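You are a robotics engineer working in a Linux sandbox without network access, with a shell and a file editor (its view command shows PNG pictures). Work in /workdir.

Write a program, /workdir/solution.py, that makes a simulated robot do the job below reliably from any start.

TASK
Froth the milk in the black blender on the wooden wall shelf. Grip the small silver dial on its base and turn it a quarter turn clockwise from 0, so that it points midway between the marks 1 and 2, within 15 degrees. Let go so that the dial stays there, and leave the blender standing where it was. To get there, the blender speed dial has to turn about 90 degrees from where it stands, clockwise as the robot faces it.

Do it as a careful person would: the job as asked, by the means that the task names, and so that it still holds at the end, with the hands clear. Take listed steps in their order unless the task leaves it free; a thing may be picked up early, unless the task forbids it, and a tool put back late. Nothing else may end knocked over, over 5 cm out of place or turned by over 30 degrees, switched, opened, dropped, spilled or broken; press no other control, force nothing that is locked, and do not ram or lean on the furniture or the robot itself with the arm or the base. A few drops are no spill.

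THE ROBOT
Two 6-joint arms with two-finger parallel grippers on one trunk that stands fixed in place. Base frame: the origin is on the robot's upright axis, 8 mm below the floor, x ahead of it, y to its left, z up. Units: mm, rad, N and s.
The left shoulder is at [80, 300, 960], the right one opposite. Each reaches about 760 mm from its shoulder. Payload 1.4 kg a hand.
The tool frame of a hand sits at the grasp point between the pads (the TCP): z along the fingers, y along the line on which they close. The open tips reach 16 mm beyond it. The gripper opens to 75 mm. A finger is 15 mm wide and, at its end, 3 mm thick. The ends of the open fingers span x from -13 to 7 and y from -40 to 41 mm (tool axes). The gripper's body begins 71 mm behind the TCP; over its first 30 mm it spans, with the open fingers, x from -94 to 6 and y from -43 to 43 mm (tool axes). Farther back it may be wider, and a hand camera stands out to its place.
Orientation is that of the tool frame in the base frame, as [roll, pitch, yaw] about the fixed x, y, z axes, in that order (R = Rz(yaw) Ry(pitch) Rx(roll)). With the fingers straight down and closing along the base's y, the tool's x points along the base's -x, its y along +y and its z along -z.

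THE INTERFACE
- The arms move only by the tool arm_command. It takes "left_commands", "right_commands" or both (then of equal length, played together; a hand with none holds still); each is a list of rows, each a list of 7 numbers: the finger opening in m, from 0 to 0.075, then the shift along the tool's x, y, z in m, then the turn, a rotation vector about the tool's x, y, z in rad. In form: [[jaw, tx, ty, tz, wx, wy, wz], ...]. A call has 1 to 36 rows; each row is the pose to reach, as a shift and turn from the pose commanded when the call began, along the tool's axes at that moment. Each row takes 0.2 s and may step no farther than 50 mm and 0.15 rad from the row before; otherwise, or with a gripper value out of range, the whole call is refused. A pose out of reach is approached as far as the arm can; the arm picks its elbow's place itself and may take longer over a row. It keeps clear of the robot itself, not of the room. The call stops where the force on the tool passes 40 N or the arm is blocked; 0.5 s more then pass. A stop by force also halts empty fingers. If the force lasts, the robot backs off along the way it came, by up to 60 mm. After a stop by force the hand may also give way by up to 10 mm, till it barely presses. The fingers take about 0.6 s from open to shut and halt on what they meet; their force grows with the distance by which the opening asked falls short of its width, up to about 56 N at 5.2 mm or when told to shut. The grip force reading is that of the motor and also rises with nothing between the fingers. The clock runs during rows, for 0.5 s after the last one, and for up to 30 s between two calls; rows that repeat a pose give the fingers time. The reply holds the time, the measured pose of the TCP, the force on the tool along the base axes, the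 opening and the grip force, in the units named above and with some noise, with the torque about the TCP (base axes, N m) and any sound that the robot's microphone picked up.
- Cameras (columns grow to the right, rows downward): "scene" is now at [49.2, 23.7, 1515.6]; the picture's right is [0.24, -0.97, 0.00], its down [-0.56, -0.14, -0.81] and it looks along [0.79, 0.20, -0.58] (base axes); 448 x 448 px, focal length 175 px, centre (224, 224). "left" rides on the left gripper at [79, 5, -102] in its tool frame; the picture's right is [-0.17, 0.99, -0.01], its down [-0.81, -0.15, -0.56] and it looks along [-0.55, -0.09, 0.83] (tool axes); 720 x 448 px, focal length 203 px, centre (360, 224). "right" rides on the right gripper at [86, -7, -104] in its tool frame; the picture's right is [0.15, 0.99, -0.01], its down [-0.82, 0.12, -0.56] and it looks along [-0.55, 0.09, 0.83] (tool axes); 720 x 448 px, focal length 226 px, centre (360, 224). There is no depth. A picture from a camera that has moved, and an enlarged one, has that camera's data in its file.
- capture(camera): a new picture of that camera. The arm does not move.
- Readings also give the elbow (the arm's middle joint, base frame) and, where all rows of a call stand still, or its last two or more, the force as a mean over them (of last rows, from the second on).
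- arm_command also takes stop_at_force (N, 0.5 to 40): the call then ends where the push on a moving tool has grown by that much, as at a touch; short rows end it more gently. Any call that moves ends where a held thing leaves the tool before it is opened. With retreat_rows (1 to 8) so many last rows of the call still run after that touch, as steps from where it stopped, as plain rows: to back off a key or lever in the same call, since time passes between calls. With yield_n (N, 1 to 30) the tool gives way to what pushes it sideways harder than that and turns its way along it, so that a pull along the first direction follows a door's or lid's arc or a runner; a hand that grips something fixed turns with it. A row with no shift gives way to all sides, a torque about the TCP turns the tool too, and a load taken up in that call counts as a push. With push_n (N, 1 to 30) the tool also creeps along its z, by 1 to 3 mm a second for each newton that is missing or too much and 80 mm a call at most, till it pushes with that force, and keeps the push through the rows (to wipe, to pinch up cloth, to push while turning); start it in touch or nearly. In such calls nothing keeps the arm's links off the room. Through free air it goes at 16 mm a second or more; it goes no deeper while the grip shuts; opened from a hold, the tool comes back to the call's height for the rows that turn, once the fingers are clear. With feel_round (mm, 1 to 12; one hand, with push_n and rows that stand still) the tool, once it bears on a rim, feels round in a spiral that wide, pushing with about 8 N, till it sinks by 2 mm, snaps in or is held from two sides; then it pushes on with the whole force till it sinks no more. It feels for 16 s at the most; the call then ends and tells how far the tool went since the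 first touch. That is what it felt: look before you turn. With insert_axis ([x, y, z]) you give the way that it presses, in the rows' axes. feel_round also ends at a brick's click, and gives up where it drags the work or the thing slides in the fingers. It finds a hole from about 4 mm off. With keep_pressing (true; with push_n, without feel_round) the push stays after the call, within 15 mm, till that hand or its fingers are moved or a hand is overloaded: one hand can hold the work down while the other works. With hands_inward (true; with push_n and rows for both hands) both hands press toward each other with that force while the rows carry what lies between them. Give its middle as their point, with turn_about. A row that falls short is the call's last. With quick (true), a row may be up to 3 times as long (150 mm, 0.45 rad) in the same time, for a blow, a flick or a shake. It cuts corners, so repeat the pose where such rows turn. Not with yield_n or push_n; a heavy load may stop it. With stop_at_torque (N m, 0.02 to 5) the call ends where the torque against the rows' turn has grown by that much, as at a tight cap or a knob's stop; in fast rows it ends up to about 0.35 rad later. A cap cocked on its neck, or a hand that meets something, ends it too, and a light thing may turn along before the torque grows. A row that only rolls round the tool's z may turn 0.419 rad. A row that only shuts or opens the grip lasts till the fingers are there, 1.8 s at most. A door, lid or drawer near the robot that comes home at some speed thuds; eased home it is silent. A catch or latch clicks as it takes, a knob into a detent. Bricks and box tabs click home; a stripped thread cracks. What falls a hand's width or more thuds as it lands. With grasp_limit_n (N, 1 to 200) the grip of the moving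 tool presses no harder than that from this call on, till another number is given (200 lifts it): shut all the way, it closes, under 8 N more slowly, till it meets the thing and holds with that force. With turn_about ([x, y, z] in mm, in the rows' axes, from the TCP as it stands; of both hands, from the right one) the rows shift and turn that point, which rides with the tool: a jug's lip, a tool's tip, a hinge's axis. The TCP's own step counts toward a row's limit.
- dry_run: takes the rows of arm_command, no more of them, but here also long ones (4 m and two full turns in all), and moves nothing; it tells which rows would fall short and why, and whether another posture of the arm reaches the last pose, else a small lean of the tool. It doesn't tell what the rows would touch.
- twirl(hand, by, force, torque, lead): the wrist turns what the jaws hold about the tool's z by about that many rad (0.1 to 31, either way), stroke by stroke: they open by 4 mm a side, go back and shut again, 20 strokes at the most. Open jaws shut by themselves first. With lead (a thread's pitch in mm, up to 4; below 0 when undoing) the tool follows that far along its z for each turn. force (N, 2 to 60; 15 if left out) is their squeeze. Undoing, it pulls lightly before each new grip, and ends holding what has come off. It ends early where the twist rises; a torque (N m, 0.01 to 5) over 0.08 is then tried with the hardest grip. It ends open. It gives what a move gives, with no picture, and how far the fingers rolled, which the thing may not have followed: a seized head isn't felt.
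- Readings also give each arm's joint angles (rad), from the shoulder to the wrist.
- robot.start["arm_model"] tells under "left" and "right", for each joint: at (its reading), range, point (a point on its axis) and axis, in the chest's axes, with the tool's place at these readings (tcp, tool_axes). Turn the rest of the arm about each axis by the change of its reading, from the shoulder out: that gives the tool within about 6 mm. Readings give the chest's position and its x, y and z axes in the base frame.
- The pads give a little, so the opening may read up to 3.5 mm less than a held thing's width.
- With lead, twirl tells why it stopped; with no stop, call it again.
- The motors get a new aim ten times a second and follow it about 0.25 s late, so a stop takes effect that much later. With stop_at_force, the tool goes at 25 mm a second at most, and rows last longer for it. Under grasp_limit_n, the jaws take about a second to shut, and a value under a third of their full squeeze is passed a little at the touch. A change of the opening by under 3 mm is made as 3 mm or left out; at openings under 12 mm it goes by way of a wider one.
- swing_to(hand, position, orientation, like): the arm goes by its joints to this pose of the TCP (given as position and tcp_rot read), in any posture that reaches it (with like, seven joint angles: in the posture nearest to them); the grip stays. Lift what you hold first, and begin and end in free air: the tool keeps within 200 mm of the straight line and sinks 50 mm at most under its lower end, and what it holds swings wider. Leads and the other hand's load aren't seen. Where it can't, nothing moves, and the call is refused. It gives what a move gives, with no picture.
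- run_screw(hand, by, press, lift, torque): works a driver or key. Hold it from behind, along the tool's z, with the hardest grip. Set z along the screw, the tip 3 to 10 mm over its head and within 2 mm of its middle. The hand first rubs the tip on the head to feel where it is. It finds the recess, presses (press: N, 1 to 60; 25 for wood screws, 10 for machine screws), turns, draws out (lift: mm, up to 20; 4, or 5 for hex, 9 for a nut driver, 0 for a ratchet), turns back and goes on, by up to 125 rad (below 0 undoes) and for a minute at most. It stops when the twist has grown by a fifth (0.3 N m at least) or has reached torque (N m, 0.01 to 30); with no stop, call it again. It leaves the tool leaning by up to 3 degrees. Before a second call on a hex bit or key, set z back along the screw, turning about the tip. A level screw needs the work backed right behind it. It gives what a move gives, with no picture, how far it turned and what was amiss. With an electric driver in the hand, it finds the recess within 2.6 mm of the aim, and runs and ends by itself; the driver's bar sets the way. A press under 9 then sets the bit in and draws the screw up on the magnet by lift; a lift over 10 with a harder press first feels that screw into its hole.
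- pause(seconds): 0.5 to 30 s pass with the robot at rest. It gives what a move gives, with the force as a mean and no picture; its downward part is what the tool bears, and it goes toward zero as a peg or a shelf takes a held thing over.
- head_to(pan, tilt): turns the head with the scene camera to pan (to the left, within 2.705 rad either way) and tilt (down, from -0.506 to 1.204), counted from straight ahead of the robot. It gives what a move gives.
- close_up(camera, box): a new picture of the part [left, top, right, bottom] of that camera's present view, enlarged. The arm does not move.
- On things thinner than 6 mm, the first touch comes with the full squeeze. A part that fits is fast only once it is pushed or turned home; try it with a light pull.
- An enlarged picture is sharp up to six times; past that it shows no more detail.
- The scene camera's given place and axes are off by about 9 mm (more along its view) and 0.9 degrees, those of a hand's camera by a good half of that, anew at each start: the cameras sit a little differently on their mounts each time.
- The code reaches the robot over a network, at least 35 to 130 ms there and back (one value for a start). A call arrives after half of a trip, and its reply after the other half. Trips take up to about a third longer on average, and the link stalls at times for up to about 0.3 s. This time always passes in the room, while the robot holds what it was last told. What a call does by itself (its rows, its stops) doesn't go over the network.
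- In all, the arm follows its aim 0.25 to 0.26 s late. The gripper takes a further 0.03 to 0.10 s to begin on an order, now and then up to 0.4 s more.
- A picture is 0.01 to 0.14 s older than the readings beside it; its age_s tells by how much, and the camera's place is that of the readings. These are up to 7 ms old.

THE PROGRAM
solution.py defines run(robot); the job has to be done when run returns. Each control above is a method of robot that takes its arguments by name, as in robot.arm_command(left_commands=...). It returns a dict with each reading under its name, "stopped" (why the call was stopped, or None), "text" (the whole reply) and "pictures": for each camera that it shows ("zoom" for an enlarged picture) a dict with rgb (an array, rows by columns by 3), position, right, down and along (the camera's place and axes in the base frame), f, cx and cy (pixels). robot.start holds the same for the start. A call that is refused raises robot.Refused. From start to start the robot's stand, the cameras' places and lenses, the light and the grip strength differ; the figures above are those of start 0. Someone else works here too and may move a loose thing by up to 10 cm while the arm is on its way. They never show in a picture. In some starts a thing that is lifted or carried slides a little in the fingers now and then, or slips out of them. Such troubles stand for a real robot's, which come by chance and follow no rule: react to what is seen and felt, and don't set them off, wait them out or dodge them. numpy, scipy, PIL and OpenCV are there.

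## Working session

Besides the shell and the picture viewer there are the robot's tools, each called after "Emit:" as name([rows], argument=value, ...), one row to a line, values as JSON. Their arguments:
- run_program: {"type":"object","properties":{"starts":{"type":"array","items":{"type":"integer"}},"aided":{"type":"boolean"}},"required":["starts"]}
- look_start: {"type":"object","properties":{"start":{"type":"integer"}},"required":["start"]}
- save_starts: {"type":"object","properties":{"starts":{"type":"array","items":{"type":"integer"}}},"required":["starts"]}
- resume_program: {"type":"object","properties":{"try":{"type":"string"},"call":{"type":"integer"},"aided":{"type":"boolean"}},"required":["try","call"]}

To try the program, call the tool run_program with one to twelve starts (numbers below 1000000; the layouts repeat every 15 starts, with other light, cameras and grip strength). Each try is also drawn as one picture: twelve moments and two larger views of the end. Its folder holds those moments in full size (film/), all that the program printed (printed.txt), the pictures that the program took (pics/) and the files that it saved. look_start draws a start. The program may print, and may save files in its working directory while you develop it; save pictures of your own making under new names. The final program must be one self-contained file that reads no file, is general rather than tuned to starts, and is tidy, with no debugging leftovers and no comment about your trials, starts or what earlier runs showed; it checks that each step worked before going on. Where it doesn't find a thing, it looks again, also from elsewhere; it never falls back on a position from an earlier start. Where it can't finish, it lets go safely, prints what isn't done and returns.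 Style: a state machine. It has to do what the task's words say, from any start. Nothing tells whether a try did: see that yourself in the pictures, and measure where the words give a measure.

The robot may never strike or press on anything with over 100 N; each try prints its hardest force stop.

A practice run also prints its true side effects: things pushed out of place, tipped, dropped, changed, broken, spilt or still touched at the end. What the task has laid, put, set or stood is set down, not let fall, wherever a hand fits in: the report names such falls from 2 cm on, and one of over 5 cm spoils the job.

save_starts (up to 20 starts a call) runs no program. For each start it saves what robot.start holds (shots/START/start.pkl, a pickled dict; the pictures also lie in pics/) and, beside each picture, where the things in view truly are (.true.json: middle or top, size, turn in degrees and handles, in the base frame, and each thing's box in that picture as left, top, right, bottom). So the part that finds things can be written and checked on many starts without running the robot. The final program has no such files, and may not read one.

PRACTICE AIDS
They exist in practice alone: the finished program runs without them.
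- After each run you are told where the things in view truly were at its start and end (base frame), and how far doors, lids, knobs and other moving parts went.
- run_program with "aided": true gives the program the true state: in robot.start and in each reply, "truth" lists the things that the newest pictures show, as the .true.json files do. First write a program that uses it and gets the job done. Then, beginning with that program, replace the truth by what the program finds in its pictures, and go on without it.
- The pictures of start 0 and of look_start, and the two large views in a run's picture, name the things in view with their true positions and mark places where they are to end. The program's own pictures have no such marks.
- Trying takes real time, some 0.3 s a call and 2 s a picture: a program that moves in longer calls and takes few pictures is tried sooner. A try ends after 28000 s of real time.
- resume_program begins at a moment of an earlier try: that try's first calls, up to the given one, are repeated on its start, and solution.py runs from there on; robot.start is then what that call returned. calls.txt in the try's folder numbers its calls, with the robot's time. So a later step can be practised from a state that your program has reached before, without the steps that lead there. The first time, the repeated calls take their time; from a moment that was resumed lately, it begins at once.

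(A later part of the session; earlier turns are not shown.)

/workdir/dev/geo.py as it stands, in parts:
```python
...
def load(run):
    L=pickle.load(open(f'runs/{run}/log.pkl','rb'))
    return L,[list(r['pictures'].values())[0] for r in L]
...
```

```bash
cd /workdir; cat dev/motion.py; ls dev runs; cat dev/sheet.py
```

```text
# ---------------------------------------------------------------- the robot

OPEN = 75.0
GOAL = np.radians(90)
LOOK_ROLL = np.radians(-60)
GRIP_GAP = 4.0


class StepFailed(Exception):
    pass


class Hand:
    """The left hand and its camera."""

    def __init__(self, robot):
        self.robot = robot
        self.reading = robot.start
        self.jaw = OPEN
        self.lens = View(robot.start["pictures"]["left"])
        self.lens.pose = np.linalg.inv(self.pose) @ self.lens.pose
        self.camera_shift = np.zeros(3)

    @property
    def pose(self):
        turn = Rotation.from_euler("xyz", self.reading["left_tcp_rot"]).as_rotvec()
        return pose(self.reading["left_position"], turn)

    def follow(self, path, **options):
        steps = [step_between(self.pose, waypoint) for waypoint in path + path[-1:]]
        rows = [[self.jaw / 1000, *(shift / 1000), *turn] for shift, turn in steps]
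        self.reading = self.robot.arm_command(left_commands=rows, **options)
        e = step_between(self.pose, path[-1]); r = self.reading #DEBUG
        print('   move', steps[-1][0], 'miss', e[0], np.degrees(e[1]), 'F', r['left_contact_force'], 'T', r['left_ft_torque'], 'w', r['left_width'], r['left_grasp_force'], r['stopped'], [(k, r[k]) for k in r if 'sound' in k or 'hear' in k]) #DEBUG
        if self.reading["stopped"]:
            raise StepFailed(f"the arm was stopped: {self.reading['stopped']}")

    def move(self, goal, stride=25.0, **options):
        start = self.pose
        shift, turn = step_between(start, goal)
        count = min(35, int(max(np.linalg.norm(shift) / stride, np.linalg.norm(turn) / 0.1)) + 1)
        self.follow([start @ pose(shift * k / count, turn * k / count) for k in range(1, count + 1)], **options)

    def settle(self, goal, stride=25.0, **options):
        for _ in range(6):
            self.move(goal, stride, **options)
            if np.linalg.norm(step_between(self.pose, goal)[0]) < 1.0:
                break

    def look(self, points):
        pixels = self.lens.pixels(placed(np.linalg.inv(self.pose), points))
        box = np.clip([pixels.min(axis=0), pixels.max(axis=0)], 0, self.lens.size)
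        reply = self.robot.close_up(camera="left", box=[int(edge) for edge in box.ravel()])
        view = View(reply["pictures"]["zoom"])
        print('   drift', (self.pose @ self.lens.pose)[:3, 3] - view.pose[:3, 3]) #DEBUG
        view.pose[:3, 3] += self.pose[:3, :3] @ self.camera_shift
        LOG.append(dict(pic=reply["pictures"]["zoom"], reading=dict(self.reading), shift=self.camera_shift)) #DEBUG
        return view


def hand_pose(dial, roll, gap):
    return dial @ pose([0, 0, -gap], [0, 0, np.pi / 2 + roll]) @ pose(-TIP)


LOG = [] #DEBUG
def run(robot):
    import pickle
    np.set_printoptions(precision=2, suppress=True, linewidth=200)
    try:
        job(robot)
    finally:
        pickle.dump(LOG, open('log.pkl', 'wb'))


def job(robot):
    hand = Hand(robot)
    robot.head_to(pan=0.15, tilt=0.45)
    wide = View(robot.capture(camera="scene")["pictures"]["scene"])
    for spot in dark_spots(wide, 4):
        half = 0.17 * wide.focal
        spot = np.clip(spot, half, wide.size - half)
        pic = robot.close_up(camera="scene", box=[int(e) for e in np.r_[spot - half, spot + half]])["pictures"]["zoom"]
        view = View(pic)
        dial = search_dial(view, [upright_axes(y, PLATE_LEAN) for y in (-0.2, 0, 0.2)], np.geomspace(500, 900, 11), np.array([.012, .2, .012]))
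        LOG.append(dict(pic=pic, dial=dial, scene=True))
        if dial is not None:
            break
    scene = dial
    print('scene dial', dial[:3, 3], dial[:3, 2], dial[:3, 0])
    read_pointer(view, dial)
    hand.move(pose([-75, -10, 45]) @ hand.pose @ pose(turn=[0, -0.4, 0]))
    hand.move(hand_pose(dial @ pose([-170, 0, 0]), 0, 190))
    view = hand.look(placed(hand.pose, [[x, y, 12] for x in (-22, 28) for y in (-58, 58)]))
    hand.camera_shift = find_camera_shift(view, hand.pose, hand.reading["left_width"])
    hand.move(hand_pose(dial, LOOK_ROLL, 130))
    view = hand.look(placed(dial, FRONT_CORNERS + 40 * np.sign(FRONT_CORNERS)))
    distance = np.linalg.norm(dial[:3, 3] - view.pose[:3, 3])
    dial = search_dial(view, [(dial @ pose(turn=[0, 0, r]))[:3, :3] for r in (-.12, -.04, .04, .12)], distance * 1.06 ** np.arange(-3, 4), 0.06)

    def report(tag, roll):
        e = step_between(scene, dial)
        m = step_between(hand_pose(dial, roll, 0), hand.pose)
        print(tag, 'dial-scene', e[0], np.degrees(e[1]), 'tip in dial', placed(np.linalg.inv(dial) @ hand.pose, TIP), np.degrees(m[1]))
        LOG[-1].update(dial=dial, tag=tag)
    report('far', LOOK_ROLL)
    for roll, gap in ((-60, 70), (-60, 35), (-15, 35), (30, 35), (-15, 35), (-60, 35), (-60, 35), (-60, 14), (-60, 4)):
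        roll = np.radians(roll)
        hand.settle(hand_pose(dial, roll, gap), 10)
        view = hand.look(placed(dial, FRONT_CORNERS))
        new = fit_dial(view, dial, 0.03)
        if new is None:
            print('LOST'); continue
        dial = new
        report(f'gap{gap}', roll)
    hand.jaw = 0
    hand.follow([hand.pose] * 3, grasp_limit_n=30)
    view = hand.look(placed(dial, FRONT_CORNERS))
    new = fit_dial(view, dial, 0.03)
    if new is not None:
        dial = new
        report('gripped', roll)
    held = np.linalg.inv(dial) @ hand.pose
    hand.follow([dial @ pose(turn=[0, 0, GOAL * k / 20]) @ held for k in range(1, 21)])
    print(hand.reading['text'])
    view = hand.look(placed(dial, FRONT_CORNERS))
    hand.jaw = OPEN
    hand.follow([hand.pose] * 3)
    view = hand.look(placed(dial, FRONT_CORNERS))
    new = fit_dial(view, dial, 0.03)
    if new is not None:
        dial = new
        report('released', roll+GOAL)
    hand.move(hand.pose @ pose([0, 0, -50]), 10)
    hand.move(hand_pose(dial, LOOK_ROLL, 90))
    view = hand.look(placed(dial, FRONT_CORNERS))
    dial = fit_dial(view, dial, 0.03)
    report('end', LOOK_ROLL)
    read_pointer(view, dial)
dev:
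ba.py
ba2.py
ba3.py
geo.py
kin.py
mktpl.py
motion.py
poses0.pkl
poses1.pkl
reach.py
scale.py
sheet.py
t1.py
tips.py
tips2.py
vision.py

runs:
002_start0
003_start11
003_start3
004_start13
004_start3
005_start3
006_start9
007_start13
import sys,pickle,numpy as np,cv2
from PIL import Image
# usage: sheet.py cols scale run:idx,idx ...
cols=int(sys.argv[1]); sc=float(sys.argv[2]); ims=[]
for a in sys.argv[3:]:
    run,idx=a.split(':'); L=pickle.load(open(f'runs/{run}/log.pkl','rb'))
    for i in (range(len(L)) if idx=='' else map(int,idx.split(','))):
        im=np.zeros((448,720,3),np.uint8); r=L[i]['pic']['rgb']; im[:,:r.shape[1]]=r
        im=cv2.resize(im,None,fx=sc,fy=sc,interpolation=cv2.INTER_AREA)
        cv2.putText(im,f"{run}:{i} {L[i].get('tag','')}",(4,14),0,.45,(0,255,0),1); ims.append(im)
while len(ims)%cols: ims.append(ims[0]*0)
Image.fromarray(np.vstack([np.hstack(ims[i:i+cols]) for i in range(0,len(ims),cols)])).save('pics/a.png')
```

```bash
cd /workdir; sed -n '/^# -* the robot/,$p' solution.py | sed -n '55,200p'; cat runs/007_start13/printed.txt | cut -c1-230
```

```text
        print('   drift', (self.pose @ self.lens.pose)[:3, 3] - view.pose[:3, 3]) #DEBUG
        view.pose[:3, 3] += self.pose[:3, :3] @ self.camera_shift
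        LOG.append(dict(pic=reply["pictures"]["zoom"], reading=dict(self.reading), shift=self.camera_shift)) #DEBUG
        return view


def hand_pose(dial, roll, gap):
    return dial @ pose([0, 0, -gap], [0, 0, np.pi / 2 + roll]) @ pose(-TIP)


LOG = [] #DEBUG
def run(robot):
    import pickle
    np.set_printoptions(precision=2, suppress=True, linewidth=200)
    try:
        job(robot)
    finally:
        pickle.dump(LOG, open('log.pkl', 'wb'))


def job(robot):
    hand = Hand(robot)
    robot.head_to(pan=0.15, tilt=0.45)
    wide = View(robot.capture(camera="scene")["pictures"]["scene"])
    for spot in dark_spots(wide, 4):
        half = 0.17 * wide.focal
        spot = np.clip(spot, half, wide.size - half)
        pic = robot.close_up(camera="scene", box=[int(e) for e in np.r_[spot - half, spot + half]])["pictures"]["zoom"]
        view = View(pic)
        dial = search_dial(view, [upright_axes(y, PLATE_LEAN) for y in (-0.2, 0, 0.2)], np.geomspace(500, 900, 11), np.array([.012, .2, .012]))
        LOG.append(dict(pic=pic, dial=dial, scene=True))
        if dial is not None:
            break
    scene = dial
    print('scene dial', dial[:3, 3], dial[:3, 2], dial[:3, 0])
    read_pointer(view, dial)
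    hand.move(pose([-75, -10, 45]) @ hand.pose @ pose(turn=[0, -0.4, 0]))
    hand.move(hand_pose(dial @ pose([-190, 0, 0]), 0, 190) @ pose(turn=[-.3, -.1, 0]))
    view = hand.look(placed(hand.pose, [[x, y, 12] for x in (-22, 28) for y in (-58, 58)]))
    hand.camera_shift = find_camera_shift(view, hand.pose, hand.reading["left_width"])
    hand.move(hand_pose(dial, LOOK_ROLL, 130))
    view = hand.look(placed(dial, FRONT_CORNERS + 40 * np.sign(FRONT_CORNERS)))
    distance = np.linalg.norm(dial[:3, 3] - view.pose[:3, 3])
    dial = search_dial(view, [(dial @ pose(turn=[0, 0, r]))[:3, :3] for r in (-.12, -.04, .04, .12)], distance * 1.06 ** np.arange(-3, 4), 0.06)

    def report(tag, roll):
        e = step_between(scene, dial)
        m = step_between(hand_pose(dial, roll, 0), hand.pose)
        print(tag, 'dial-scene', e[0], np.degrees(e[1]), 'tip in dial', placed(np.linalg.inv(dial) @ hand.pose, TIP), np.degrees(m[1]))
        LOG[-1].update(dial=dial, tag=tag)
    report('far', LOOK_ROLL)
    for g in (4, -60):
        st = [step_between(hand.pose, hand_pose(dial, LOOK_ROLL + GOAL * k / 4, g)) for k in range(5)]
        r = robot.dry_run(left_commands=[[.075, *(a / 1000), *b] for a, b in st]); r.pop('truth', None); print(r)
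    for gap, jaw in [(g, 75) for g in (90, 60, 40, 27)] + [(g, 56) for g in (17, 10, 6, 4, 2, 1, 0, -1, -2, -2, -2, -2)]:
        hand.jaw = jaw
        hand.move(hand_pose(dial, LOOK_ROLL, gap), 6)
        view = hand.look(placed(dial, FRONT_CORNERS))
        new = fit_dial(view, dial, 0.015)
        if new is None:
            print('LOST'); break
        dial = new
        report(f'gap{gap}', LOOK_ROLL)
    hand.jaw = 75
    hand.move(hand_pose(dial, LOOK_ROLL, 100), 6)
   fit [0.94 0.94 0.92 0.93 0.93 0.94] [0.01 0.03 0.04 0.02 0.04 0.03]
scene dial [ 646.16   94.79 1225.17] [ 1.    0.   -0.05] [ 0. -1. -0.]
   pointer -2.0 0.12539408 0.01282245
   move [ 74.78 -10.99 -45.14] miss [ 0.73 -0.29  1.22] [-0.09 -0.17  0.1 ] F [3.1, 1.3, 0.9] T [0.0, 0.02, -0.05] w 75.0 0.0 None []
   move [-226.31   -5.98 -234.56] miss [-5.2  -1.96  3.54] [-0.25 -0.63 -0.19] F [-1.5, 1.7, -3.4] T [0.0, 0.01, -0.06] w 75.0 0.0 None []
   drift [ 0.06  0.01 -0.05]
   tip 0.8199027180671692
   tip 0.774284303188324
   shift [-3.69  5.45 -1.16] [ 0.26  1.6  -0.25 -1.56]
   move [  -2.81 -201.19    5.41] miss [ 4.9  -0.23 -1.12] [ 0.24  1.17 -0.5 ] F [-3.6, 2.1, -3.0] T [0.03, -0.02, 0.02] w 75.0 0.1 None []
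   drift [-0.45 -0.6   0.01]
   fit [0.93 0.92 0.94 0.95 0.93] [0.02 0.03 0.03 0.02 0.01]
far dial-scene [ -8.49 -10.73   6.47] [ 1.02 -1.29 -1.87] tip in dial [   3.24    3.62 -135.65] [0.65 0.23 2.36]
{'stopped': None, 'text': 'every row is in reach', 'every row is in reach': '', 'pictures': {}}
{'stopped': None, 'text': 'left hand would fall short: row 1, 2, 3, 4, 5 (row 1: the arm is stretched; short by 13.0 mm and 0.0 rad; no clear posture reaches the last pose from here; it does with the tool turned by [0.0, -0.489, -
   move [-4.54  2.33 45.61] miss [0.32 4.02 0.68] [-0.28 -0.03  0.42] F [-6.1, 2.4, -3.8] T [-0.02, -0.03, 0.05] w 75.0 0.0 None []
   drift [-0.37 -0.26  0.07]
   fit [0.97 0.98 0.99 0.98 0.98] [0.02 0.02 0.03 0.02 0.01]
gap90 dial-scene [-9.4  -9.84  6.69] [ 1.15 -1.59 -1.74] tip in dial [  4.17  -2.8  -90.94] [ 0.52  0.25 -0.55]
   move [ 1.09  5.02 30.9 ] miss [0.11 0.   0.4 ] [0.11 0.11 0.41] F [-4.5, 2.2, -4.0] T [-0.04, -0.08, 0.06] w 75.0 0.1 None []
   drift [-0.21 -0.25  0.31]
   fit [0.97 0.98 0.98 0.98 0.98] [0.02 0.01 0.04 0.02 0.01]
gap60 dial-scene [-8.37 -9.55  5.98] [ 1.34 -1.85 -1.63] tip in dial [ -1.33  -0.64 -59.65] [ 0.06  0.17 -0.52]
   move [ 1.05 -1.02 19.66] miss [ 0.68 -0.37  0.06] [-0.18  0.19  0.03] F [-5.3, 3.0, -3.0] T [-0.05, -0.05, 0.07] w 75.0 0.1 None []
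   drift [-0.4  -0.16 -0.3 ]
   fit [0.97 0.98 0.98 0.98 0.98] [0.   0.01 0.01 0.02 0.01]
gap40 dial-scene [-8.04 -9.35  5.54] [ 1.39 -1.9  -1.62] tip in dial [ -0.9   -0.81 -39.6 ] [ 0.21 -0.13 -0.04]
   move [ 1.06 -0.58 12.6 ] miss [0.44 2.63 0.22] [-0.08  0.07 -0.08] F [-5.8, 2.5, -3.4] T [-0.03, -0.04, 0.01] w 75.0 0.0 None []
   drift [-0.3  -0.37  0.03]
   fit [0.97 0.97 0.98 0.98 0.98] [0.02 0.03 0.01 0.02 0.01]
gap27 dial-scene [-7.75 -8.98  5.25] [ 1.35 -1.89 -1.63] tip in dial [  2.07  -1.69 -26.92] [ 0.09 -0.11  0.09]
   move [0.87 2.51 9.91] miss [-1.5  -1.17  0.21] [ 0.05 -0.03 -0.1 ] F [-7.8, 1.2, -3.9] T [-0.03, 0.0, 0.08] w 56.1 0.1 None []
   drift [-0.52 -0.81 -0.02]
   fit [0.84 0.95 0.98 0.98 0.98] [0.03 0.   0.02 0.02 0.  ]
gap17 dial-scene [-7.73 -8.86  5.17] [ 1.41 -1.97 -1.61] tip in dial [ -0.63   1.68 -17.13] [0.   0.12 0.08]
   move [-1.35 -1.17  7.12] miss [ 0.61  0.77 -0.77] [ 0.09  0.03 -0.07] F [-7.0, 2.7, -5.2] T [-0.06, -0.06, 0.02] w 56.1 0.1 None []
   drift [-0.11 -0.47 -0.21]
   fit [0.7  0.97 0.99 0.98 0.98] [0.05 0.01 0.02 0.02 0.01]
gap10 dial-scene [-7.04 -8.78  4.92] [ 1.47 -2.03 -1.62] tip in dial [-0.2  -0.94 -8.95] [-0.05  0.05  0.08]
   move [0.97 0.15 2.95] miss [-0.33 -0.48  0.5 ] [-0.06 -0.09 -0.08] F [-5.0, 1.9, -4.5] T [-0.07, -0.07, 0.06] w 56.1 0.1 None []
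   drift [-0.37 -0.05  0.09]
   fit [0.72 0.97 0.99 0.98 0.98] [0.26 0.03 0.02 0.03 0.02]
gap6 dial-scene [-6.8  -8.41  4.74] [ 1.6  -2.08 -1.56] tip in dial [-0.54  0.11 -6.31] [0.05 0.23 0.03]
   move [ 0.14 -0.56  2.31] miss [ 1.03  0.12 -0.46] [-0.06 -0.2   0.03] F [-7.1, 2.5, -3.5] T [-0.03, -0.07, 0.09] w 56.1 0.1 None []
   drift [-0.01 -0.25  0.14]
   fit [0.84 0.98 0.99 0.98 0.98] [0.05 0.01 0.02 0.03 0.01]
gap4 dial-scene [-6.89 -8.47  4.59] [ 1.57 -2.1  -1.57] tip in dial [-0.12 -0.89 -3.4 ] [ 0.09  0.17 -0.03]
   move [0.92 0.17 1.4 ] miss [ 0.46  0.37 -0.1 ] [-0.13  0.03  0.1 ] F [1.0, -0.9, 2.0] T [0.06, 0.05, 0.06] w 56.1 0.1 None []
   drift [-0.09 -0.11  0.18]
   fit [0.83 0.97 0.99 0.98 0.98] [0.06 0.01 0.01 0.03 0.01]
gap2 dial-scene [-6.8  -8.49  4.33] [ 1.6  -2.07 -1.6 ] tip in dial [ 0.14 -0.56 -1.64] [ 0.09 -0.01 -0.07]
   move [0.47 0.3  0.64] miss [-0.27  0.02  0.42] [-0.06 -0.15  0.  ] F [-4.0, 1.4, -1.9] T [-0.02, -0.02, 0.01] w 56.1 0.2 None []
   drift [-0.34 -0.27  0.16]
   fit [0.8  0.98 0.99 0.98 0.98] [0.11 0.01 0.02 0.03 0.01]
gap1 dial-scene [-7.02 -8.45  4.78] [ 1.55 -2.09 -1.57] tip in dial [ 0.34  0.24 -1.88] [ 0.1   0.11 -0.03]
   move [-0.32  0.21  1.88] miss [-0.15 -0.09  0.36] [-0.   -0.    0.09] F [-6.7, 2.3, -4.5] T [-0.01, -0.08, 0.06] w 56.1 0.1 None []
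   drift [-0.4  -0.39  0.08]
   fit [0.76 0.98 0.99 0.98 0.98] [0.18 0.02 0.02 0.03 0.  ]
gap0 dial-scene [-6.88 -8.38  4.76] [ 1.52 -2.08 -1.58] tip in dial [-0.16  0.11 -0.34] [-0.   -0.03 -0.08]
   move [-0.05 -0.19  1.34] miss [ 0.24 -0.55 -0.08] [-0.07  0.09  0.09] F [-5.5, 2.2, -3.1] T [-0.03, -0.06, 0.05] w 56.1 0.0 None []
   drift [-0.2  -0.01 -0.08]
   fit [0.81 0.97 0.99 0.98 0.98] [0.27 0.03 0.03 0.03 0.01]
gap-1 dial-scene [-6.7  -8.44  4.69] [ 1.47 -2.09 -1.61] tip in dial [-0.77 -0.01  1.16] [ 0.1  -0.13 -0.07]
   move [ 0.24 -0.75  0.84] miss [ 0.13 -0.07 -0.93] [0.07 0.11 0.06] F [-5.8, 3.1, -4.5] T [-0.06, -0.09, 0.04] w 56.1 0.1 None []
   drift [-0.04 -0.4   0.08]
   fit [0.92 0.97 0.98 0.98 0.98] [0.09 0.04 0.03 0.03 0.01]
gap-2 dial-scene [-6.61 -8.31  4.55] [ 1.42 -2.11 -1.62] tip in dial [-0.23 -0.25  3.08] [-0.04 -0.14 -0.05]
   move [ 0.27 -0.12 -1.08] miss [ 0.46  0.47 -0.65] [-0.08  0.14  0.05] F [2.1, -2.1, 2.4] T [-0.03, 0.0, -0.03] w 56.1 0.1 None []
   drift [-0.03 -0.2   0.2 ]
   fit [0.89 0.97 0.99 0.98 0.98] [0.12 0.04 0.02 0.03 0.  ]
gap-2 dial-scene [-5.99 -8.53  4.11] [ 1.46 -2.05 -1.61] tip in dial [-0.31 -0.42  3.1 ] [ 0.   -0.14 -0.06]
   move [ 0.46 -0.15 -1.1 ] miss [-3.43 -1.13 -1.31] [ 0.16 -0.37 -0.15] F [-5.9, 1.8, -4.3] T [-0.07, -0.13, 0.04] w 56.1 0.1 None []
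   drift [ 0.28 -0.15  0.52]
   fit [0.35 0.97 0.99 0.98 0.98] [0.   0.01 0.03 0.01]
gap-2 dial-scene [-5.32 -8.41  3.8 ] [ 1.59 -1.95 -1.53] tip in dial [-0.56  3.62  3.61] [-0.29  0.46  0.08]
   move [-3.07 -1.67 -1.64] miss [-3.44 -0.23 -0.97] [ 0.08 -0.27 -0.17] F [3.5, -1.2, 2.9] T [-0.05, -0.01, -0.05] w 56.1 0.1 None []
   drift [-0.42 -0.97  0.19]
   fit [0.37 0.97 0.99 0.98 0.98] [0.   0.01 0.02 0.02]
gap-2 dial-scene [-4.91 -8.77  3.34] [ 1.63 -1.88 -1.54] tip in dial [0.55 3.76 3.42] [-0.17  0.28  0.19]
   move [  -3.15   -0.42 -103.43] miss [-1.63 -0.25 -2.41] [ 0.07 -0.64 -0.51] F [5.0, -1.6, 1.8] T [0.04, 0.05, -0.03] w 75.0 0.0 None []
```

```bash
cd /workdir; cat runs/005_start3/printed.txt | cut -c1-260 | tail -70; ls runs/005_start3 runs/005_start3/film
```

```text
   drift [ 0.05 -0.32  0.4 ]
   fit [0.17 0.96 0.97 0.99 0.87 0.97] [0.02 0.03 0.01 0.03 0.03]
gap35 dial-scene [ -5.09 -14.94 -16.15] [ 1.72 -1.42 -5.06] tip in dial [  3.2    5.23 -36.37] [ 0.77 -0.78 -0.75]
   move [-6.1   1.46  1.43] miss [ 0.79 -1.43  0.47] [ 0.26  0.47 -0.15] F [0.2, -1.8, 0.2] T [0.02, -0.02, 0.05] w 75.1 0.0 None []
   move [ 0.79 -1.43  0.47] miss [-0.14 -0.34  0.59] [-0.14 -0.15  0.26] F [0.4, -1.2, -0.2] T [0.06, 0.05, 0.03] w 75.1 0.1 None []
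   drift [ 0.21  0.29 -0.34]
   fit [0.97 0.97 0.97 0.99 0.98 0.98] [0.1  0.17 0.04 0.05 0.03 0.07]
gap35 dial-scene [ -6.82 -17.43 -16.03] [ 1.84 -2.92 -4.83] tip in dial [  0.58   2.86 -35.86] [ 0.72  1.54 -0.51]
   move [-1.51 -2.39  0.84] miss [ 1.01 -2.65  0.37] [-0.1  -0.18  0.44] F [-1.5, 1.9, -2.3] T [-0.05, 0.0, 0.01] w 75.1 0.0 None []
   move [ 1.01 -2.65  0.37] miss [1.18 4.65 1.65] [-0.35  0.29  0.09] F [-1.9, 2.7, -2.7] T [-0.03, -0.06, -0.06] w 75.1 0.0 None []
   move [1.18 4.65 1.65] miss [1.51 3.05 0.55] [-0.2   0.23 -0.02] F [-2.4, 0.7, -1.4] T [-0.01, -0.02, 0.0] w 75.1 0.0 None []
   move [1.51 3.05 0.55] miss [1.54 3.36 0.54] [-0.32  0.23  0.09] F [-1.4, -1.1, 1.7] T [0.0, 0.05, 0.0] w 75.1 0.0 None []
   move [1.54 3.36 0.54] miss [0.38 2.25 0.79] [-0.33 -0.18 -0.02] F [-0.6, -0.3, 1.1] T [0.0, 0.03, -0.02] w 75.1 0.1 None []
   move [0.38 2.25 0.79] miss [-1.34 -1.93  0.04] [ 0.26 -0.13 -0.19] F [-0.2, 0.3, 2.0] T [0.02, 0.07, -0.02] w 75.1 0.0 None []
   drift [-0.08  0.49 -0.25]
   fit [0.96 0.96 0.97 0.99 0.98 0.98] [0.09 0.17 0.04 0.06 0.03 0.07]
gap35 dial-scene [ -5.76 -16.77 -16.08] [ 1.87 -2.92 -4.84] tip in dial [ -0.81   1.66 -34.93] [-0.29  0.15  0.2 ]
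   move [-0.15 -1.87 20.92] miss [-3.87 -9.86 -1.24] [ 1.37 -0.41 -0.6 ] F [-3.2, -0.3, -2.7] T [0.03, 0.05, 0.02] w 75.1 0.0 None []
   move [-3.87 -9.86 -1.24] miss [-0.44 -0.46 -0.86] [-0.18 -0.04  0.09] F [-2.1, 0.5, -1.3] T [0.05, 0.05, 0.0] w 75.1 0.1 None []
   move [-0.44 -0.46 -0.86] miss [-0.67 -0.24 -0.75] [-0.2  -0.1   0.09] F [-2.2, 0.4, -1.1] T [0.01, 0.0, 0.02] w 75.1 0.1 None []
   move [-0.67 -0.24 -0.75] miss [-0.49 -0.1  -0.66] [-0.2  -0.1   0.09] F [0.9, -0.7, -1.1] T [0.04, -0.04, 0.02] w 75.1 0.0 None []
   drift [-0.    0.24 -0.12]
   fit [0.97 0.97 0.97 0.99 0.99 0.98] [0.08 0.17 0.06 0.06 0.03 0.06]
gap14 dial-scene [ -5.03 -16.54 -16.21] [ 1.86 -2.86 -4.83] tip in dial [ -0.26   0.01 -13.16] [ 0.18  0.04 -0.09]
   move [ 0.23 -0.16  9.16] miss [3.08 5.83 3.33] [-0.28  0.38  0.2 ] F [-7.1, 1.0, -3.9] T [-0.01, -0.06, 0.01] w 75.1 0.0 None []
   move [3.08 5.83 3.33] miss [-0.63 -0.47 -1.22] [0.34 0.22 0.03] F [-2.8, -1.3, -0.7] T [0.09, 0.07, 0.02] w 75.1 0.0 None []
   move [-0.63 -0.47 -1.22] miss [-0.4  -0.69 -1.43] [ 0.29 -0.14 -0.14] F [-1.2, 0.5, -1.1] T [-0.02, 0.03, 0.02] w 75.1 0.1 None []
   move [-0.4  -0.69 -1.43] miss [ 0.16  1.24 -1.34] [-0.27  0.02  0.2 ] F [2.6, -0.6, 2.5] T [0.06, 0.06, 0.02] w 75.1 0.0 None []
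   move [ 0.16  1.24 -1.34] miss [-1.13 -1.35 -1.3 ] [-0.06 -0.14  0.09] F [2.0, -1.3, 2.4] T [0.0, 0.05, 0.05] w 75.1 0.1 None []
   move [-1.13 -1.35 -1.3 ] miss [-0.69 -0.44 -0.61] [-0.09 -0.09  0.09] F [3.4, -1.5, 2.3] T [0.01, -0.03, 0.04] w 75.1 0.2 None []
   drift [ 0.    0.26 -0.03]
   fit [0.96 0.97 0.97 0.99 0.98 0.98] [0.08 0.16 0.06 0.06 0.03 0.07]
gap4 dial-scene [ -4.54 -16.04 -16.02] [ 1.88 -2.82 -4.75] tip in dial [-0.04  0.18 -3.54] [ 0.06  0.06 -0.17]
   move [0. 0. 0.] miss [-0.73  0.56  0.33] [-0.02 -0.05 -0.11] F [1.6, 0.8, 0.5] T [0.0, -0.06, 0.02] w 32.9 29.0 None []
   drift [0.42 0.35 0.12]
   fit [0.15 0.97 0.96 0.99 0.98 0.98] [0.09 0.1  0.04 0.02 0.07]
gripped dial-scene [ -4.01 -15.87 -16.33] [ 1.58 -2.46 -4.81] tip in dial [ 0.4  -0.12 -3.52] [ 0.18 -0.34 -0.  ]
   move [-0.12  0.64 -0.  ] miss [-4.36  2.93  2.38] [-1.29 -0.37  0.2 ] F [0.1, 1.8, -0.7] T [-0.04, -0.15, 0.1] w 32.6 28.1 None [('heard', 'click')]
time: 65.4
left_position: [540.5, 164.1, 1216.8]
left_tcp_rot: [1.58, 1.146, 1.583]
left_contact_force: [0.1, 1.8, -0.7]
left_ft_torque: [-0.04, -0.15, 0.1]
left_width: 32.6
left_grasp_force: 28.1
left_joint angles: [0.457, 0.024, 0.0, 1.651, -0.101, 2.032, -0.422]
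left_elbow: [84.1, 287.9, 1223.8]
right_position: [380.2, -409.0, 885.9]
right_tcp_rot: [-3.133, 0.009, -3.133]
right_contact_force: [0.2, -0.6, -0.5]
right_ft_torque: [0.02, 0.05, -0.01]
right_width: 75.1
right_grasp_force: 0.2
right_joint angles: [-0.288, 0.452, 0.0, 1.642, 1.035, 1.576, -0.295]
right_elbow: [189.9, -337.9, 1197.0]
left joints allow a turn about the tool's z of: [1.571, -2.443]
chest position: [-0.1, -0.1, 960.1]
chest axes: [[1.0, 0.0, -0.0001], [0.0, 1.0, 0.0001], [0.0001, -0.0001, 1.0]]
head pan, tilt: [0.152, 0.45]
heard: click
   drift [0.15 0.19 0.39]
   move [ 0. -0.  0.] miss [-1.17 -2.1  -0.24] [ 0.58 -0.24 -0.06] F [-0.8, 1.2, -1.4] T [-0.03, 0.08, -0.05] w 75.1 0.0 None []
   drift [0.31 0.34 0.09]
   fit [0.41 0.27 0.98 0.99 0.98 0.98] [0.02 0.03 0.03 0.04]
   move [  0.   0. -50.] miss [ 2.75 -2.24 -1.33] [0.45 0.24 0.17] F [2.5, -1.0, 1.6] T [-0.01, 0.05, -0.03] w 75.1 0.0 None []
   move [ -2.91  -2.26 -35.63] miss [-1.22  1.69  0.09] [-0.    0.34 -0.86] F [1.4, -2.0, 1.4] T [0.07, 0.03, 0.03] w 75.1 0.0 None []
   drift [0.37 0.21 0.14]
   fit [0.97 0.97 0.97 0.99 0.98 0.98] [0.09 0.17 0.03 0.06 0.03 0.08]
end dial-scene [ -9.5  -18.46 -17.07] [ 1.96 -3.02 -5.15] tip in dial [  6.25   1.61 -89.74] [-0.06  0.34  1.21]
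   pointer 89.0 0.20763858 0.020642605
runs/005_start3:
calls.txt
film
film.png
log.pkl
pics
printed.txt
solution.py

runs/005_start3/film:
00_0s.png
01_1s.png
02_13s.png
03_19s.png
04_26s.png
05_31s.png
06_42s.png
07_48s.png
08_53s.png
09_61s.png
10_73s.png
11_73s.png
```

View /workdir/start0/pics/000_scene.png

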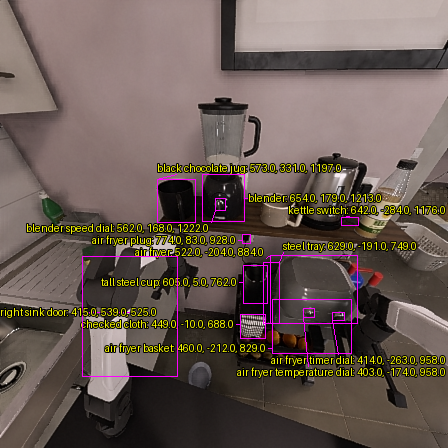

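View /workdir/runs/007_start13/film.png

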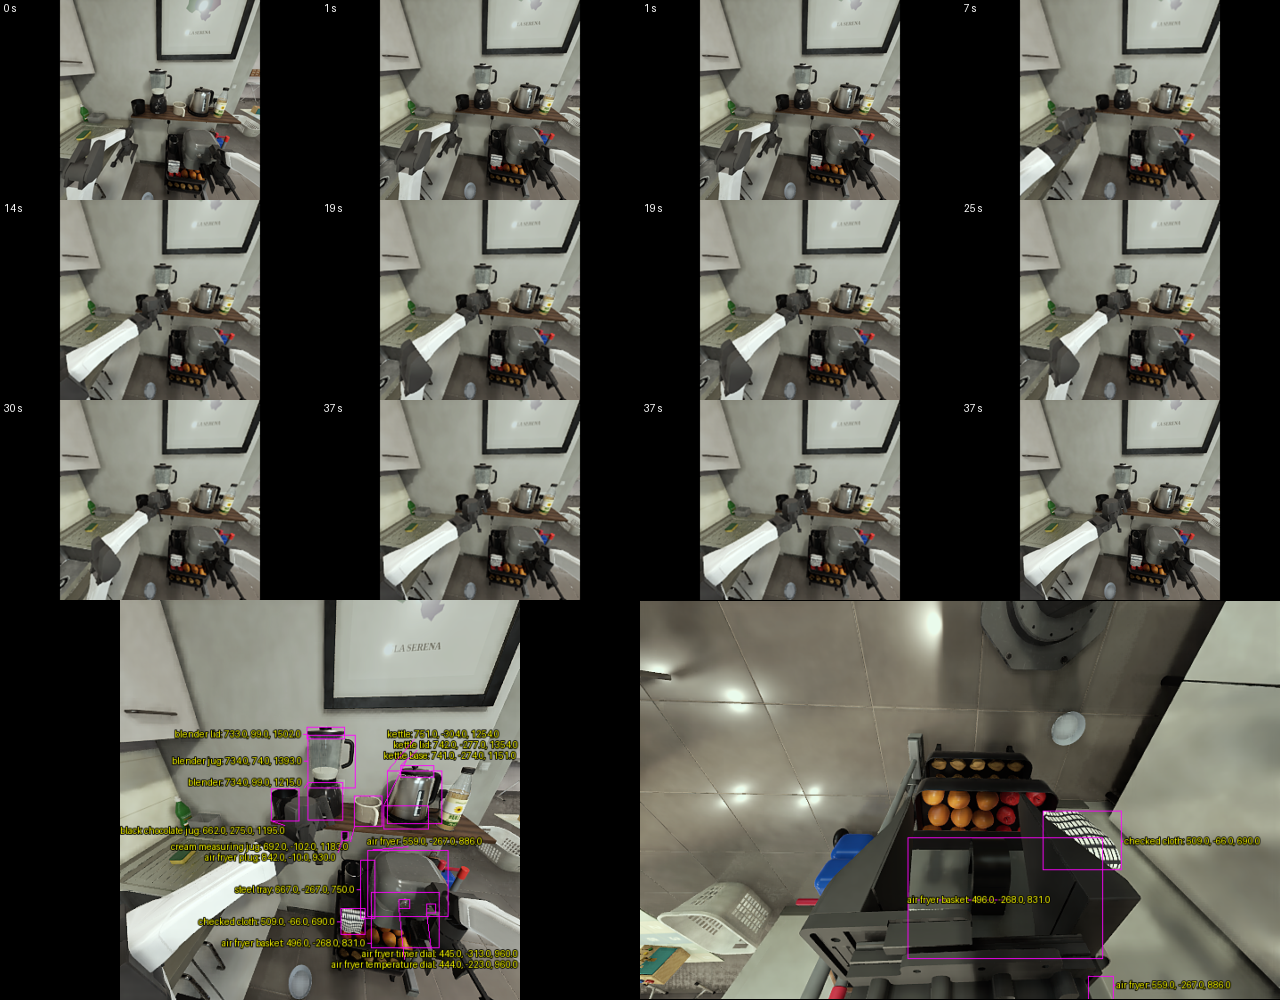

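```bash
cd /workdir; python3 dev/sheet.py 3 0.6 005_start3:0,1,2,3,11,12,13,14,15 ; cat runs/005_start3/calls.txt | cut -c1-100 | head -20; cat dev/reach.py; cat dev/kin.py
```

```text
1 1.2 s head_to
2 1.2 s capture
3 1.3 s close_up
4 3.6 s arm_command
5 6.7 s arm_command
6 6.8 s close_up
7 9.8 s arm_command
8 9.8 s close_up
9 13.4 s arm_command
10 14.4 s arm_command
11 15.3 s arm_command
12 16.3 s arm_command
13 17.2 s arm_command
14 17.3 s close_up
15 18.9 s arm_command
16 19.9 s arm_command
17 20.9 s arm_command
18 21.8 s arm_command
19 22.8 s arm_command
20 23.7 s arm_command
from kin import *
np.set_printoptions(precision=2,suppress=True)
st=pickle.load(open('shots/0/start.pkl','rb')); A=Arm(st)
for d,ax in [((653,98,1224),(1,0,-.05)),((665,88,1244),(1,0,-.05)),((665,88,1244),(1,0.1,-.12)),((675,80,1250),(1,0,-.05)),((690,70,1250),(1,0,-.05))]:
    for roll in (-20,0,25,50,70):
        R=frame(ax,np.radians(roll)); p=np.array(d)-20*R[:,2]
        q,e=A.ik(p,R,[0,.4,0,1.6,-.5,1.57,0]); P=A.fk(q,True)
        print(d,ax,roll,q,round(e,1),round(np.linalg.norm(P[3]-P[1])))
import numpy as np, pickle
from scipy.spatial.transform import Rotation as Rot
from scipy.optimize import least_squares
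class Arm:
    def __init__(s,start,hand='left'):
        m=start['arm_model'][hand]; s.m=m
        s.at=np.array(m['at']); s.rng=np.array(m['range']); s.pt=np.array(m['point']); s.ax=np.array(m['axis'])
        s.tcp=np.array(m['tcp']); s.R=np.array(m['tool_axes']).T; s.c=np.array(start['chest position'])
        s.idx=[0,1,3,4,5,6]
    def fk(s,q,pts=False):
        R=np.eye(3); t=np.zeros(3); P=[]
        for i in s.idx:
            P.append(R@s.pt[i]+t+s.c)
            r=Rot.from_rotvec(s.ax[i]/np.linalg.norm(s.ax[i])*(q[i]-s.at[i])).as_matrix()
            t=R@(s.pt[i]-r@s.pt[i])+t; R=R@r
        if pts: return np.array(P)
        return R@s.tcp+t+s.c, R@s.R
    def ik(s,p,R,q0):
        def f(x):
            q=np.zeros(7); q[s.idx]=x
            pp,RR=s.fk(q)
            return np.r_[pp-p,200*Rot.from_matrix(RR@R.T).as_rotvec()]
        lo,hi=s.rng[s.idx].T
        r=least_squares(f,np.clip(np.array(q0)[s.idx],lo+1e-3,hi-1e-3),bounds=(lo,hi))
        q=np.zeros(7); q[s.idx]=r.x
        return q,np.linalg.norm(r.fun)
def frame(z,roll=0):
    z=np.array(z,float); z/=np.linalg.norm(z)
    x=np.array([0,0,-1.]); x-=z*(x@z); x/=np.linalg.norm(x)
    return np.c_[x,np.cross(z,x),z]@Rot.from_rotvec([0,0,roll]).as_matrix()
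if __name__=='__main__':
    np.set_printoptions(precision=2,suppress=True)
    st=pickle.load(open('shots/0/start.pkl','rb')); A=Arm(st)
    for d,ax in [((562,168,1222),(.99,.12,-.05)),((544,181,1209),(1,.03,-.05)),((641,98,1224),(1,0,-.05))]:
        for back in (200,150,100,0):
            for roll in (-90,-45,0,45,90):
                R=frame(ax,np.radians(roll)); p=np.array(d)-back*R[:,2]
                q,e=A.ik(p,R,[0,.4,0,1.6,-.5,1.57,0])
                print(d,back,roll,q,round(e,1),A.fk(q,True)[2])
```

View /workdir/pics/a.png

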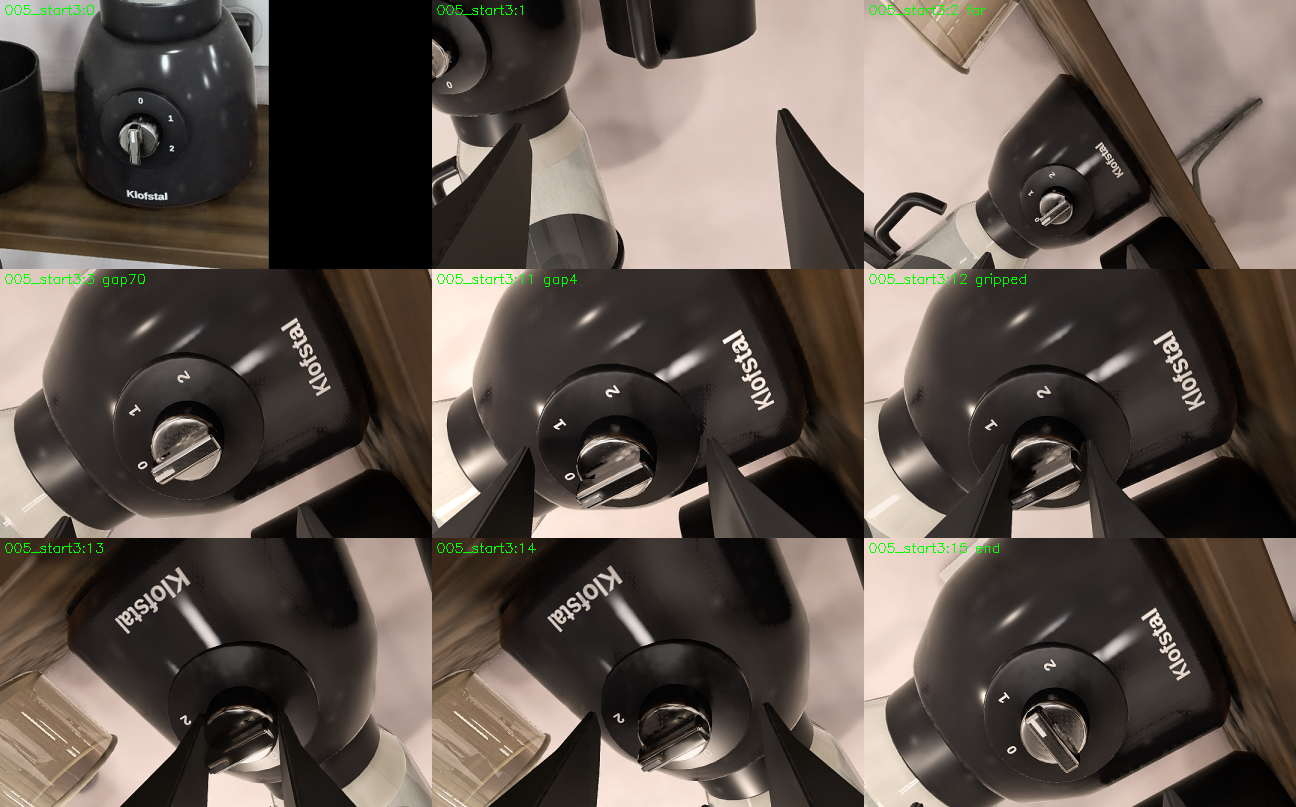

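```bash
cd /workdir; cat > dev/jug.py <<'EOF'
import json,glob,pickle,numpy as np,sys
np.set_printoptions(precision=1,suppress=True,linewidth=200)
for s in sorted(int(p.split('/')[1]) for p in glob.glob('shots/*/start.pkl')):
    st=pickle.load(open(f'shots/{s}/start.pkl','rb'))
    f=[p for p in glob.glob(f'shots/{s}/**/*scene*.true.json',recursive=True)][0]
    T=json.load(open(f))
    if s==0: print([t for t in (T if isinstance(T,list) else T.get('things',T)) if 'jug' in str(t) or 'speed' in str(t)])
    break
EOF
python3 dev/jug.py
```

```text
[{'name': 'blender speed dial', 'centre': [562.0, 168.0, 1222.0], 'handles': [[563.0, 168.0, 1222.0]], 'moves': 'turns', 'axis': [0.99, 0.12, -0.05], 'pivot': [573.0, 169.0, 1222.0], 'now': 0.0, 'shut_open': [0.0, 120.0], 'box': [215, 198, 225, 210]}, {'name': 'black chocolate jug', 'centre': [573.0, 331.0, 1197.0], 'size': [176.0, 123.0, 119.0], 'yaw': -145.0, 'tilt': 0, 'foot_top_z': [1138.0, 1256.0], 'handles': [[509.0, 286.0, 1205.0]], 'box': [157, 179, 195, 222]}]
```

```bash
cd /workdir; cat > dev/jug.py <<'EOF'
import json,glob,pickle,numpy as np,sys
np.set_printoptions(precision=0,suppress=True,linewidth=200)
for s in sorted(int(p.split('/')[1]) for p in glob.glob('shots/*/start.pkl')):
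    st=pickle.load(open(f'shots/{s}/start.pkl','rb'))
    f=[p for p in glob.glob(f'shots/{s}/**/*scene*.true.json',recursive=True)][0]
    T={t['name']:t for t in json.load(open(f))}
    d=T['blender speed dial']; z=np.array(d['axis']); z[2]=0; z/=np.linalg.norm(z); y=np.array([0,0,-1.]); x=np.cross(y,z); R=np.c_[x,y,z]; p=np.array(d['pivot'])
    out=f"{s:3d} pivot {p} yaw {np.degrees(np.arctan2(z[1],z[0])):3.0f} hand {np.array(st['left_position'])}"
    for n in ('black chocolate jug','cream measuring jug'):
        if n in T:
            j=T[n]; out+=f" | {n[:5]} {(j['centre']-p)@R} h {(j['handles'][0]-p)@R if j.get('handles') else ''} {j['yaw']:.0f}"
    print(out)
EOF
python3 dev/jug.py
```

```text
Traceback (most recent call last):
  File "/workdir/dev/jug.py", line 6, in <module>
    T={t['name']:t for t in json.load(open(f))}
       ~^^^^^^^^
TypeError: string indices must be integers, not 'str'
```

```bash
cd /workdir; sed -i "s/for t in json.load(open(f))}/for t in json.load(open(f))['things']}/" dev/jug.py; python3 dev/jug.py
```

```text
  0 pivot [ 573.  169. 1222.] yaw   7 hand [397. 300. 886.] | black [-161.   25.   19.] h [-124.   17.  -49.] -145
  1 pivot [ 601.  191. 1216.] yaw   4 hand [398. 299. 885.] | black [-184.   27.   20.] h [-207.   19.  -53.] 167
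  2 pivot [ 644.  149. 1214.] yaw   3 hand [397. 303. 886.] | black [-167.   25.    4.] h [-194.   17.  -67.] 162
  3 pivot [ 571.  165. 1205.] yaw   0 hand [398. 303. 887.] | black [-161.   32.   31.] h [-150.   25.  -38.] -170
  4 pivot [ 618.  202. 1220.] yaw   6 hand [398. 303. 885.] | black [-164.   28.   82.] h [-143.   21.   11.] -157
  5 pivot [ 556.  182. 1208.] yaw   2 hand [400. 301. 888.] | black [-164.   27.   -0.] h [-176.   19.  -75.] 172
  6 pivot [ 602.  139. 1207.] yaw   2 hand [396. 298. 886.] | black [-158.   25.   52.] h [-104.   17.   -4.] -134
  7 pivot [ 618.  158. 1214.] yaw   3 hand [398. 303. 885.] | black [-184.   26.   51.] h [-221.   19.  -14.] 153
  8 pivot [ 609.  135. 1209.] yaw  -1 hand [397. 302. 885.] | black [-155.   25.   12.] h [-104.   17.  -47.] -140
  9 pivot [ 645.  127. 1214.] yaw  -7 hand [398. 302. 885.] | black [-155.   28.   -4.] h [-131.   20.  -74.] -169
 10 pivot [ 603.  149. 1213.] yaw   2 hand [399. 304. 886.] | black [-157.   27.   68.] h [-112.   19.    6.] -142
 11 pivot [ 647.  103. 1219.] yaw   1 hand [397. 297. 886.] | black [-174.   27.    2.] h [-218.   19.  -61.] 146
 12 pivot [ 615.  188. 1218.] yaw   5 hand [396. 299. 885.] | black [-184.   25.   17.] h [-217.   17.  -53.] 159
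 13 pivot [ 653.   98. 1224.] yaw   1 hand [398. 298. 885.] | black [-177.   29.   11.] h [-174.   21.  -62.] -177
 14 pivot [ 605.  201. 1205.] yaw   6 hand [399. 303. 886.] | black [-185.   25.   86.] h [-217.   17.   16.] 161
 15 pivot [ 573.  169. 1222.] yaw   7 hand [397. 301. 885.] | black [-161.   25.   19.] h [-124.   17.  -49.] -145
 16 pivot [ 601.  191. 1216.] yaw   4 hand [398. 303. 886.] | black [-184.   27.   20.] h [-207.   19.  -53.] 167
 17 pivot [ 644.  149. 1214.] yaw   3 hand [397. 303. 885.] | black [-167.   25.    4.] h [-194.   17.  -67.] 162
 18 pivot [ 571.  165. 1205.] yaw   0 hand [398. 300. 886.] | black [-161.   32.   31.] h [-150.   25.  -38.] -170
 19 pivot [ 618.  202. 1220.] yaw   6 hand [398. 303. 885.] | black [-164.   28.   82.] h [-143.   21.   11.] -157
```

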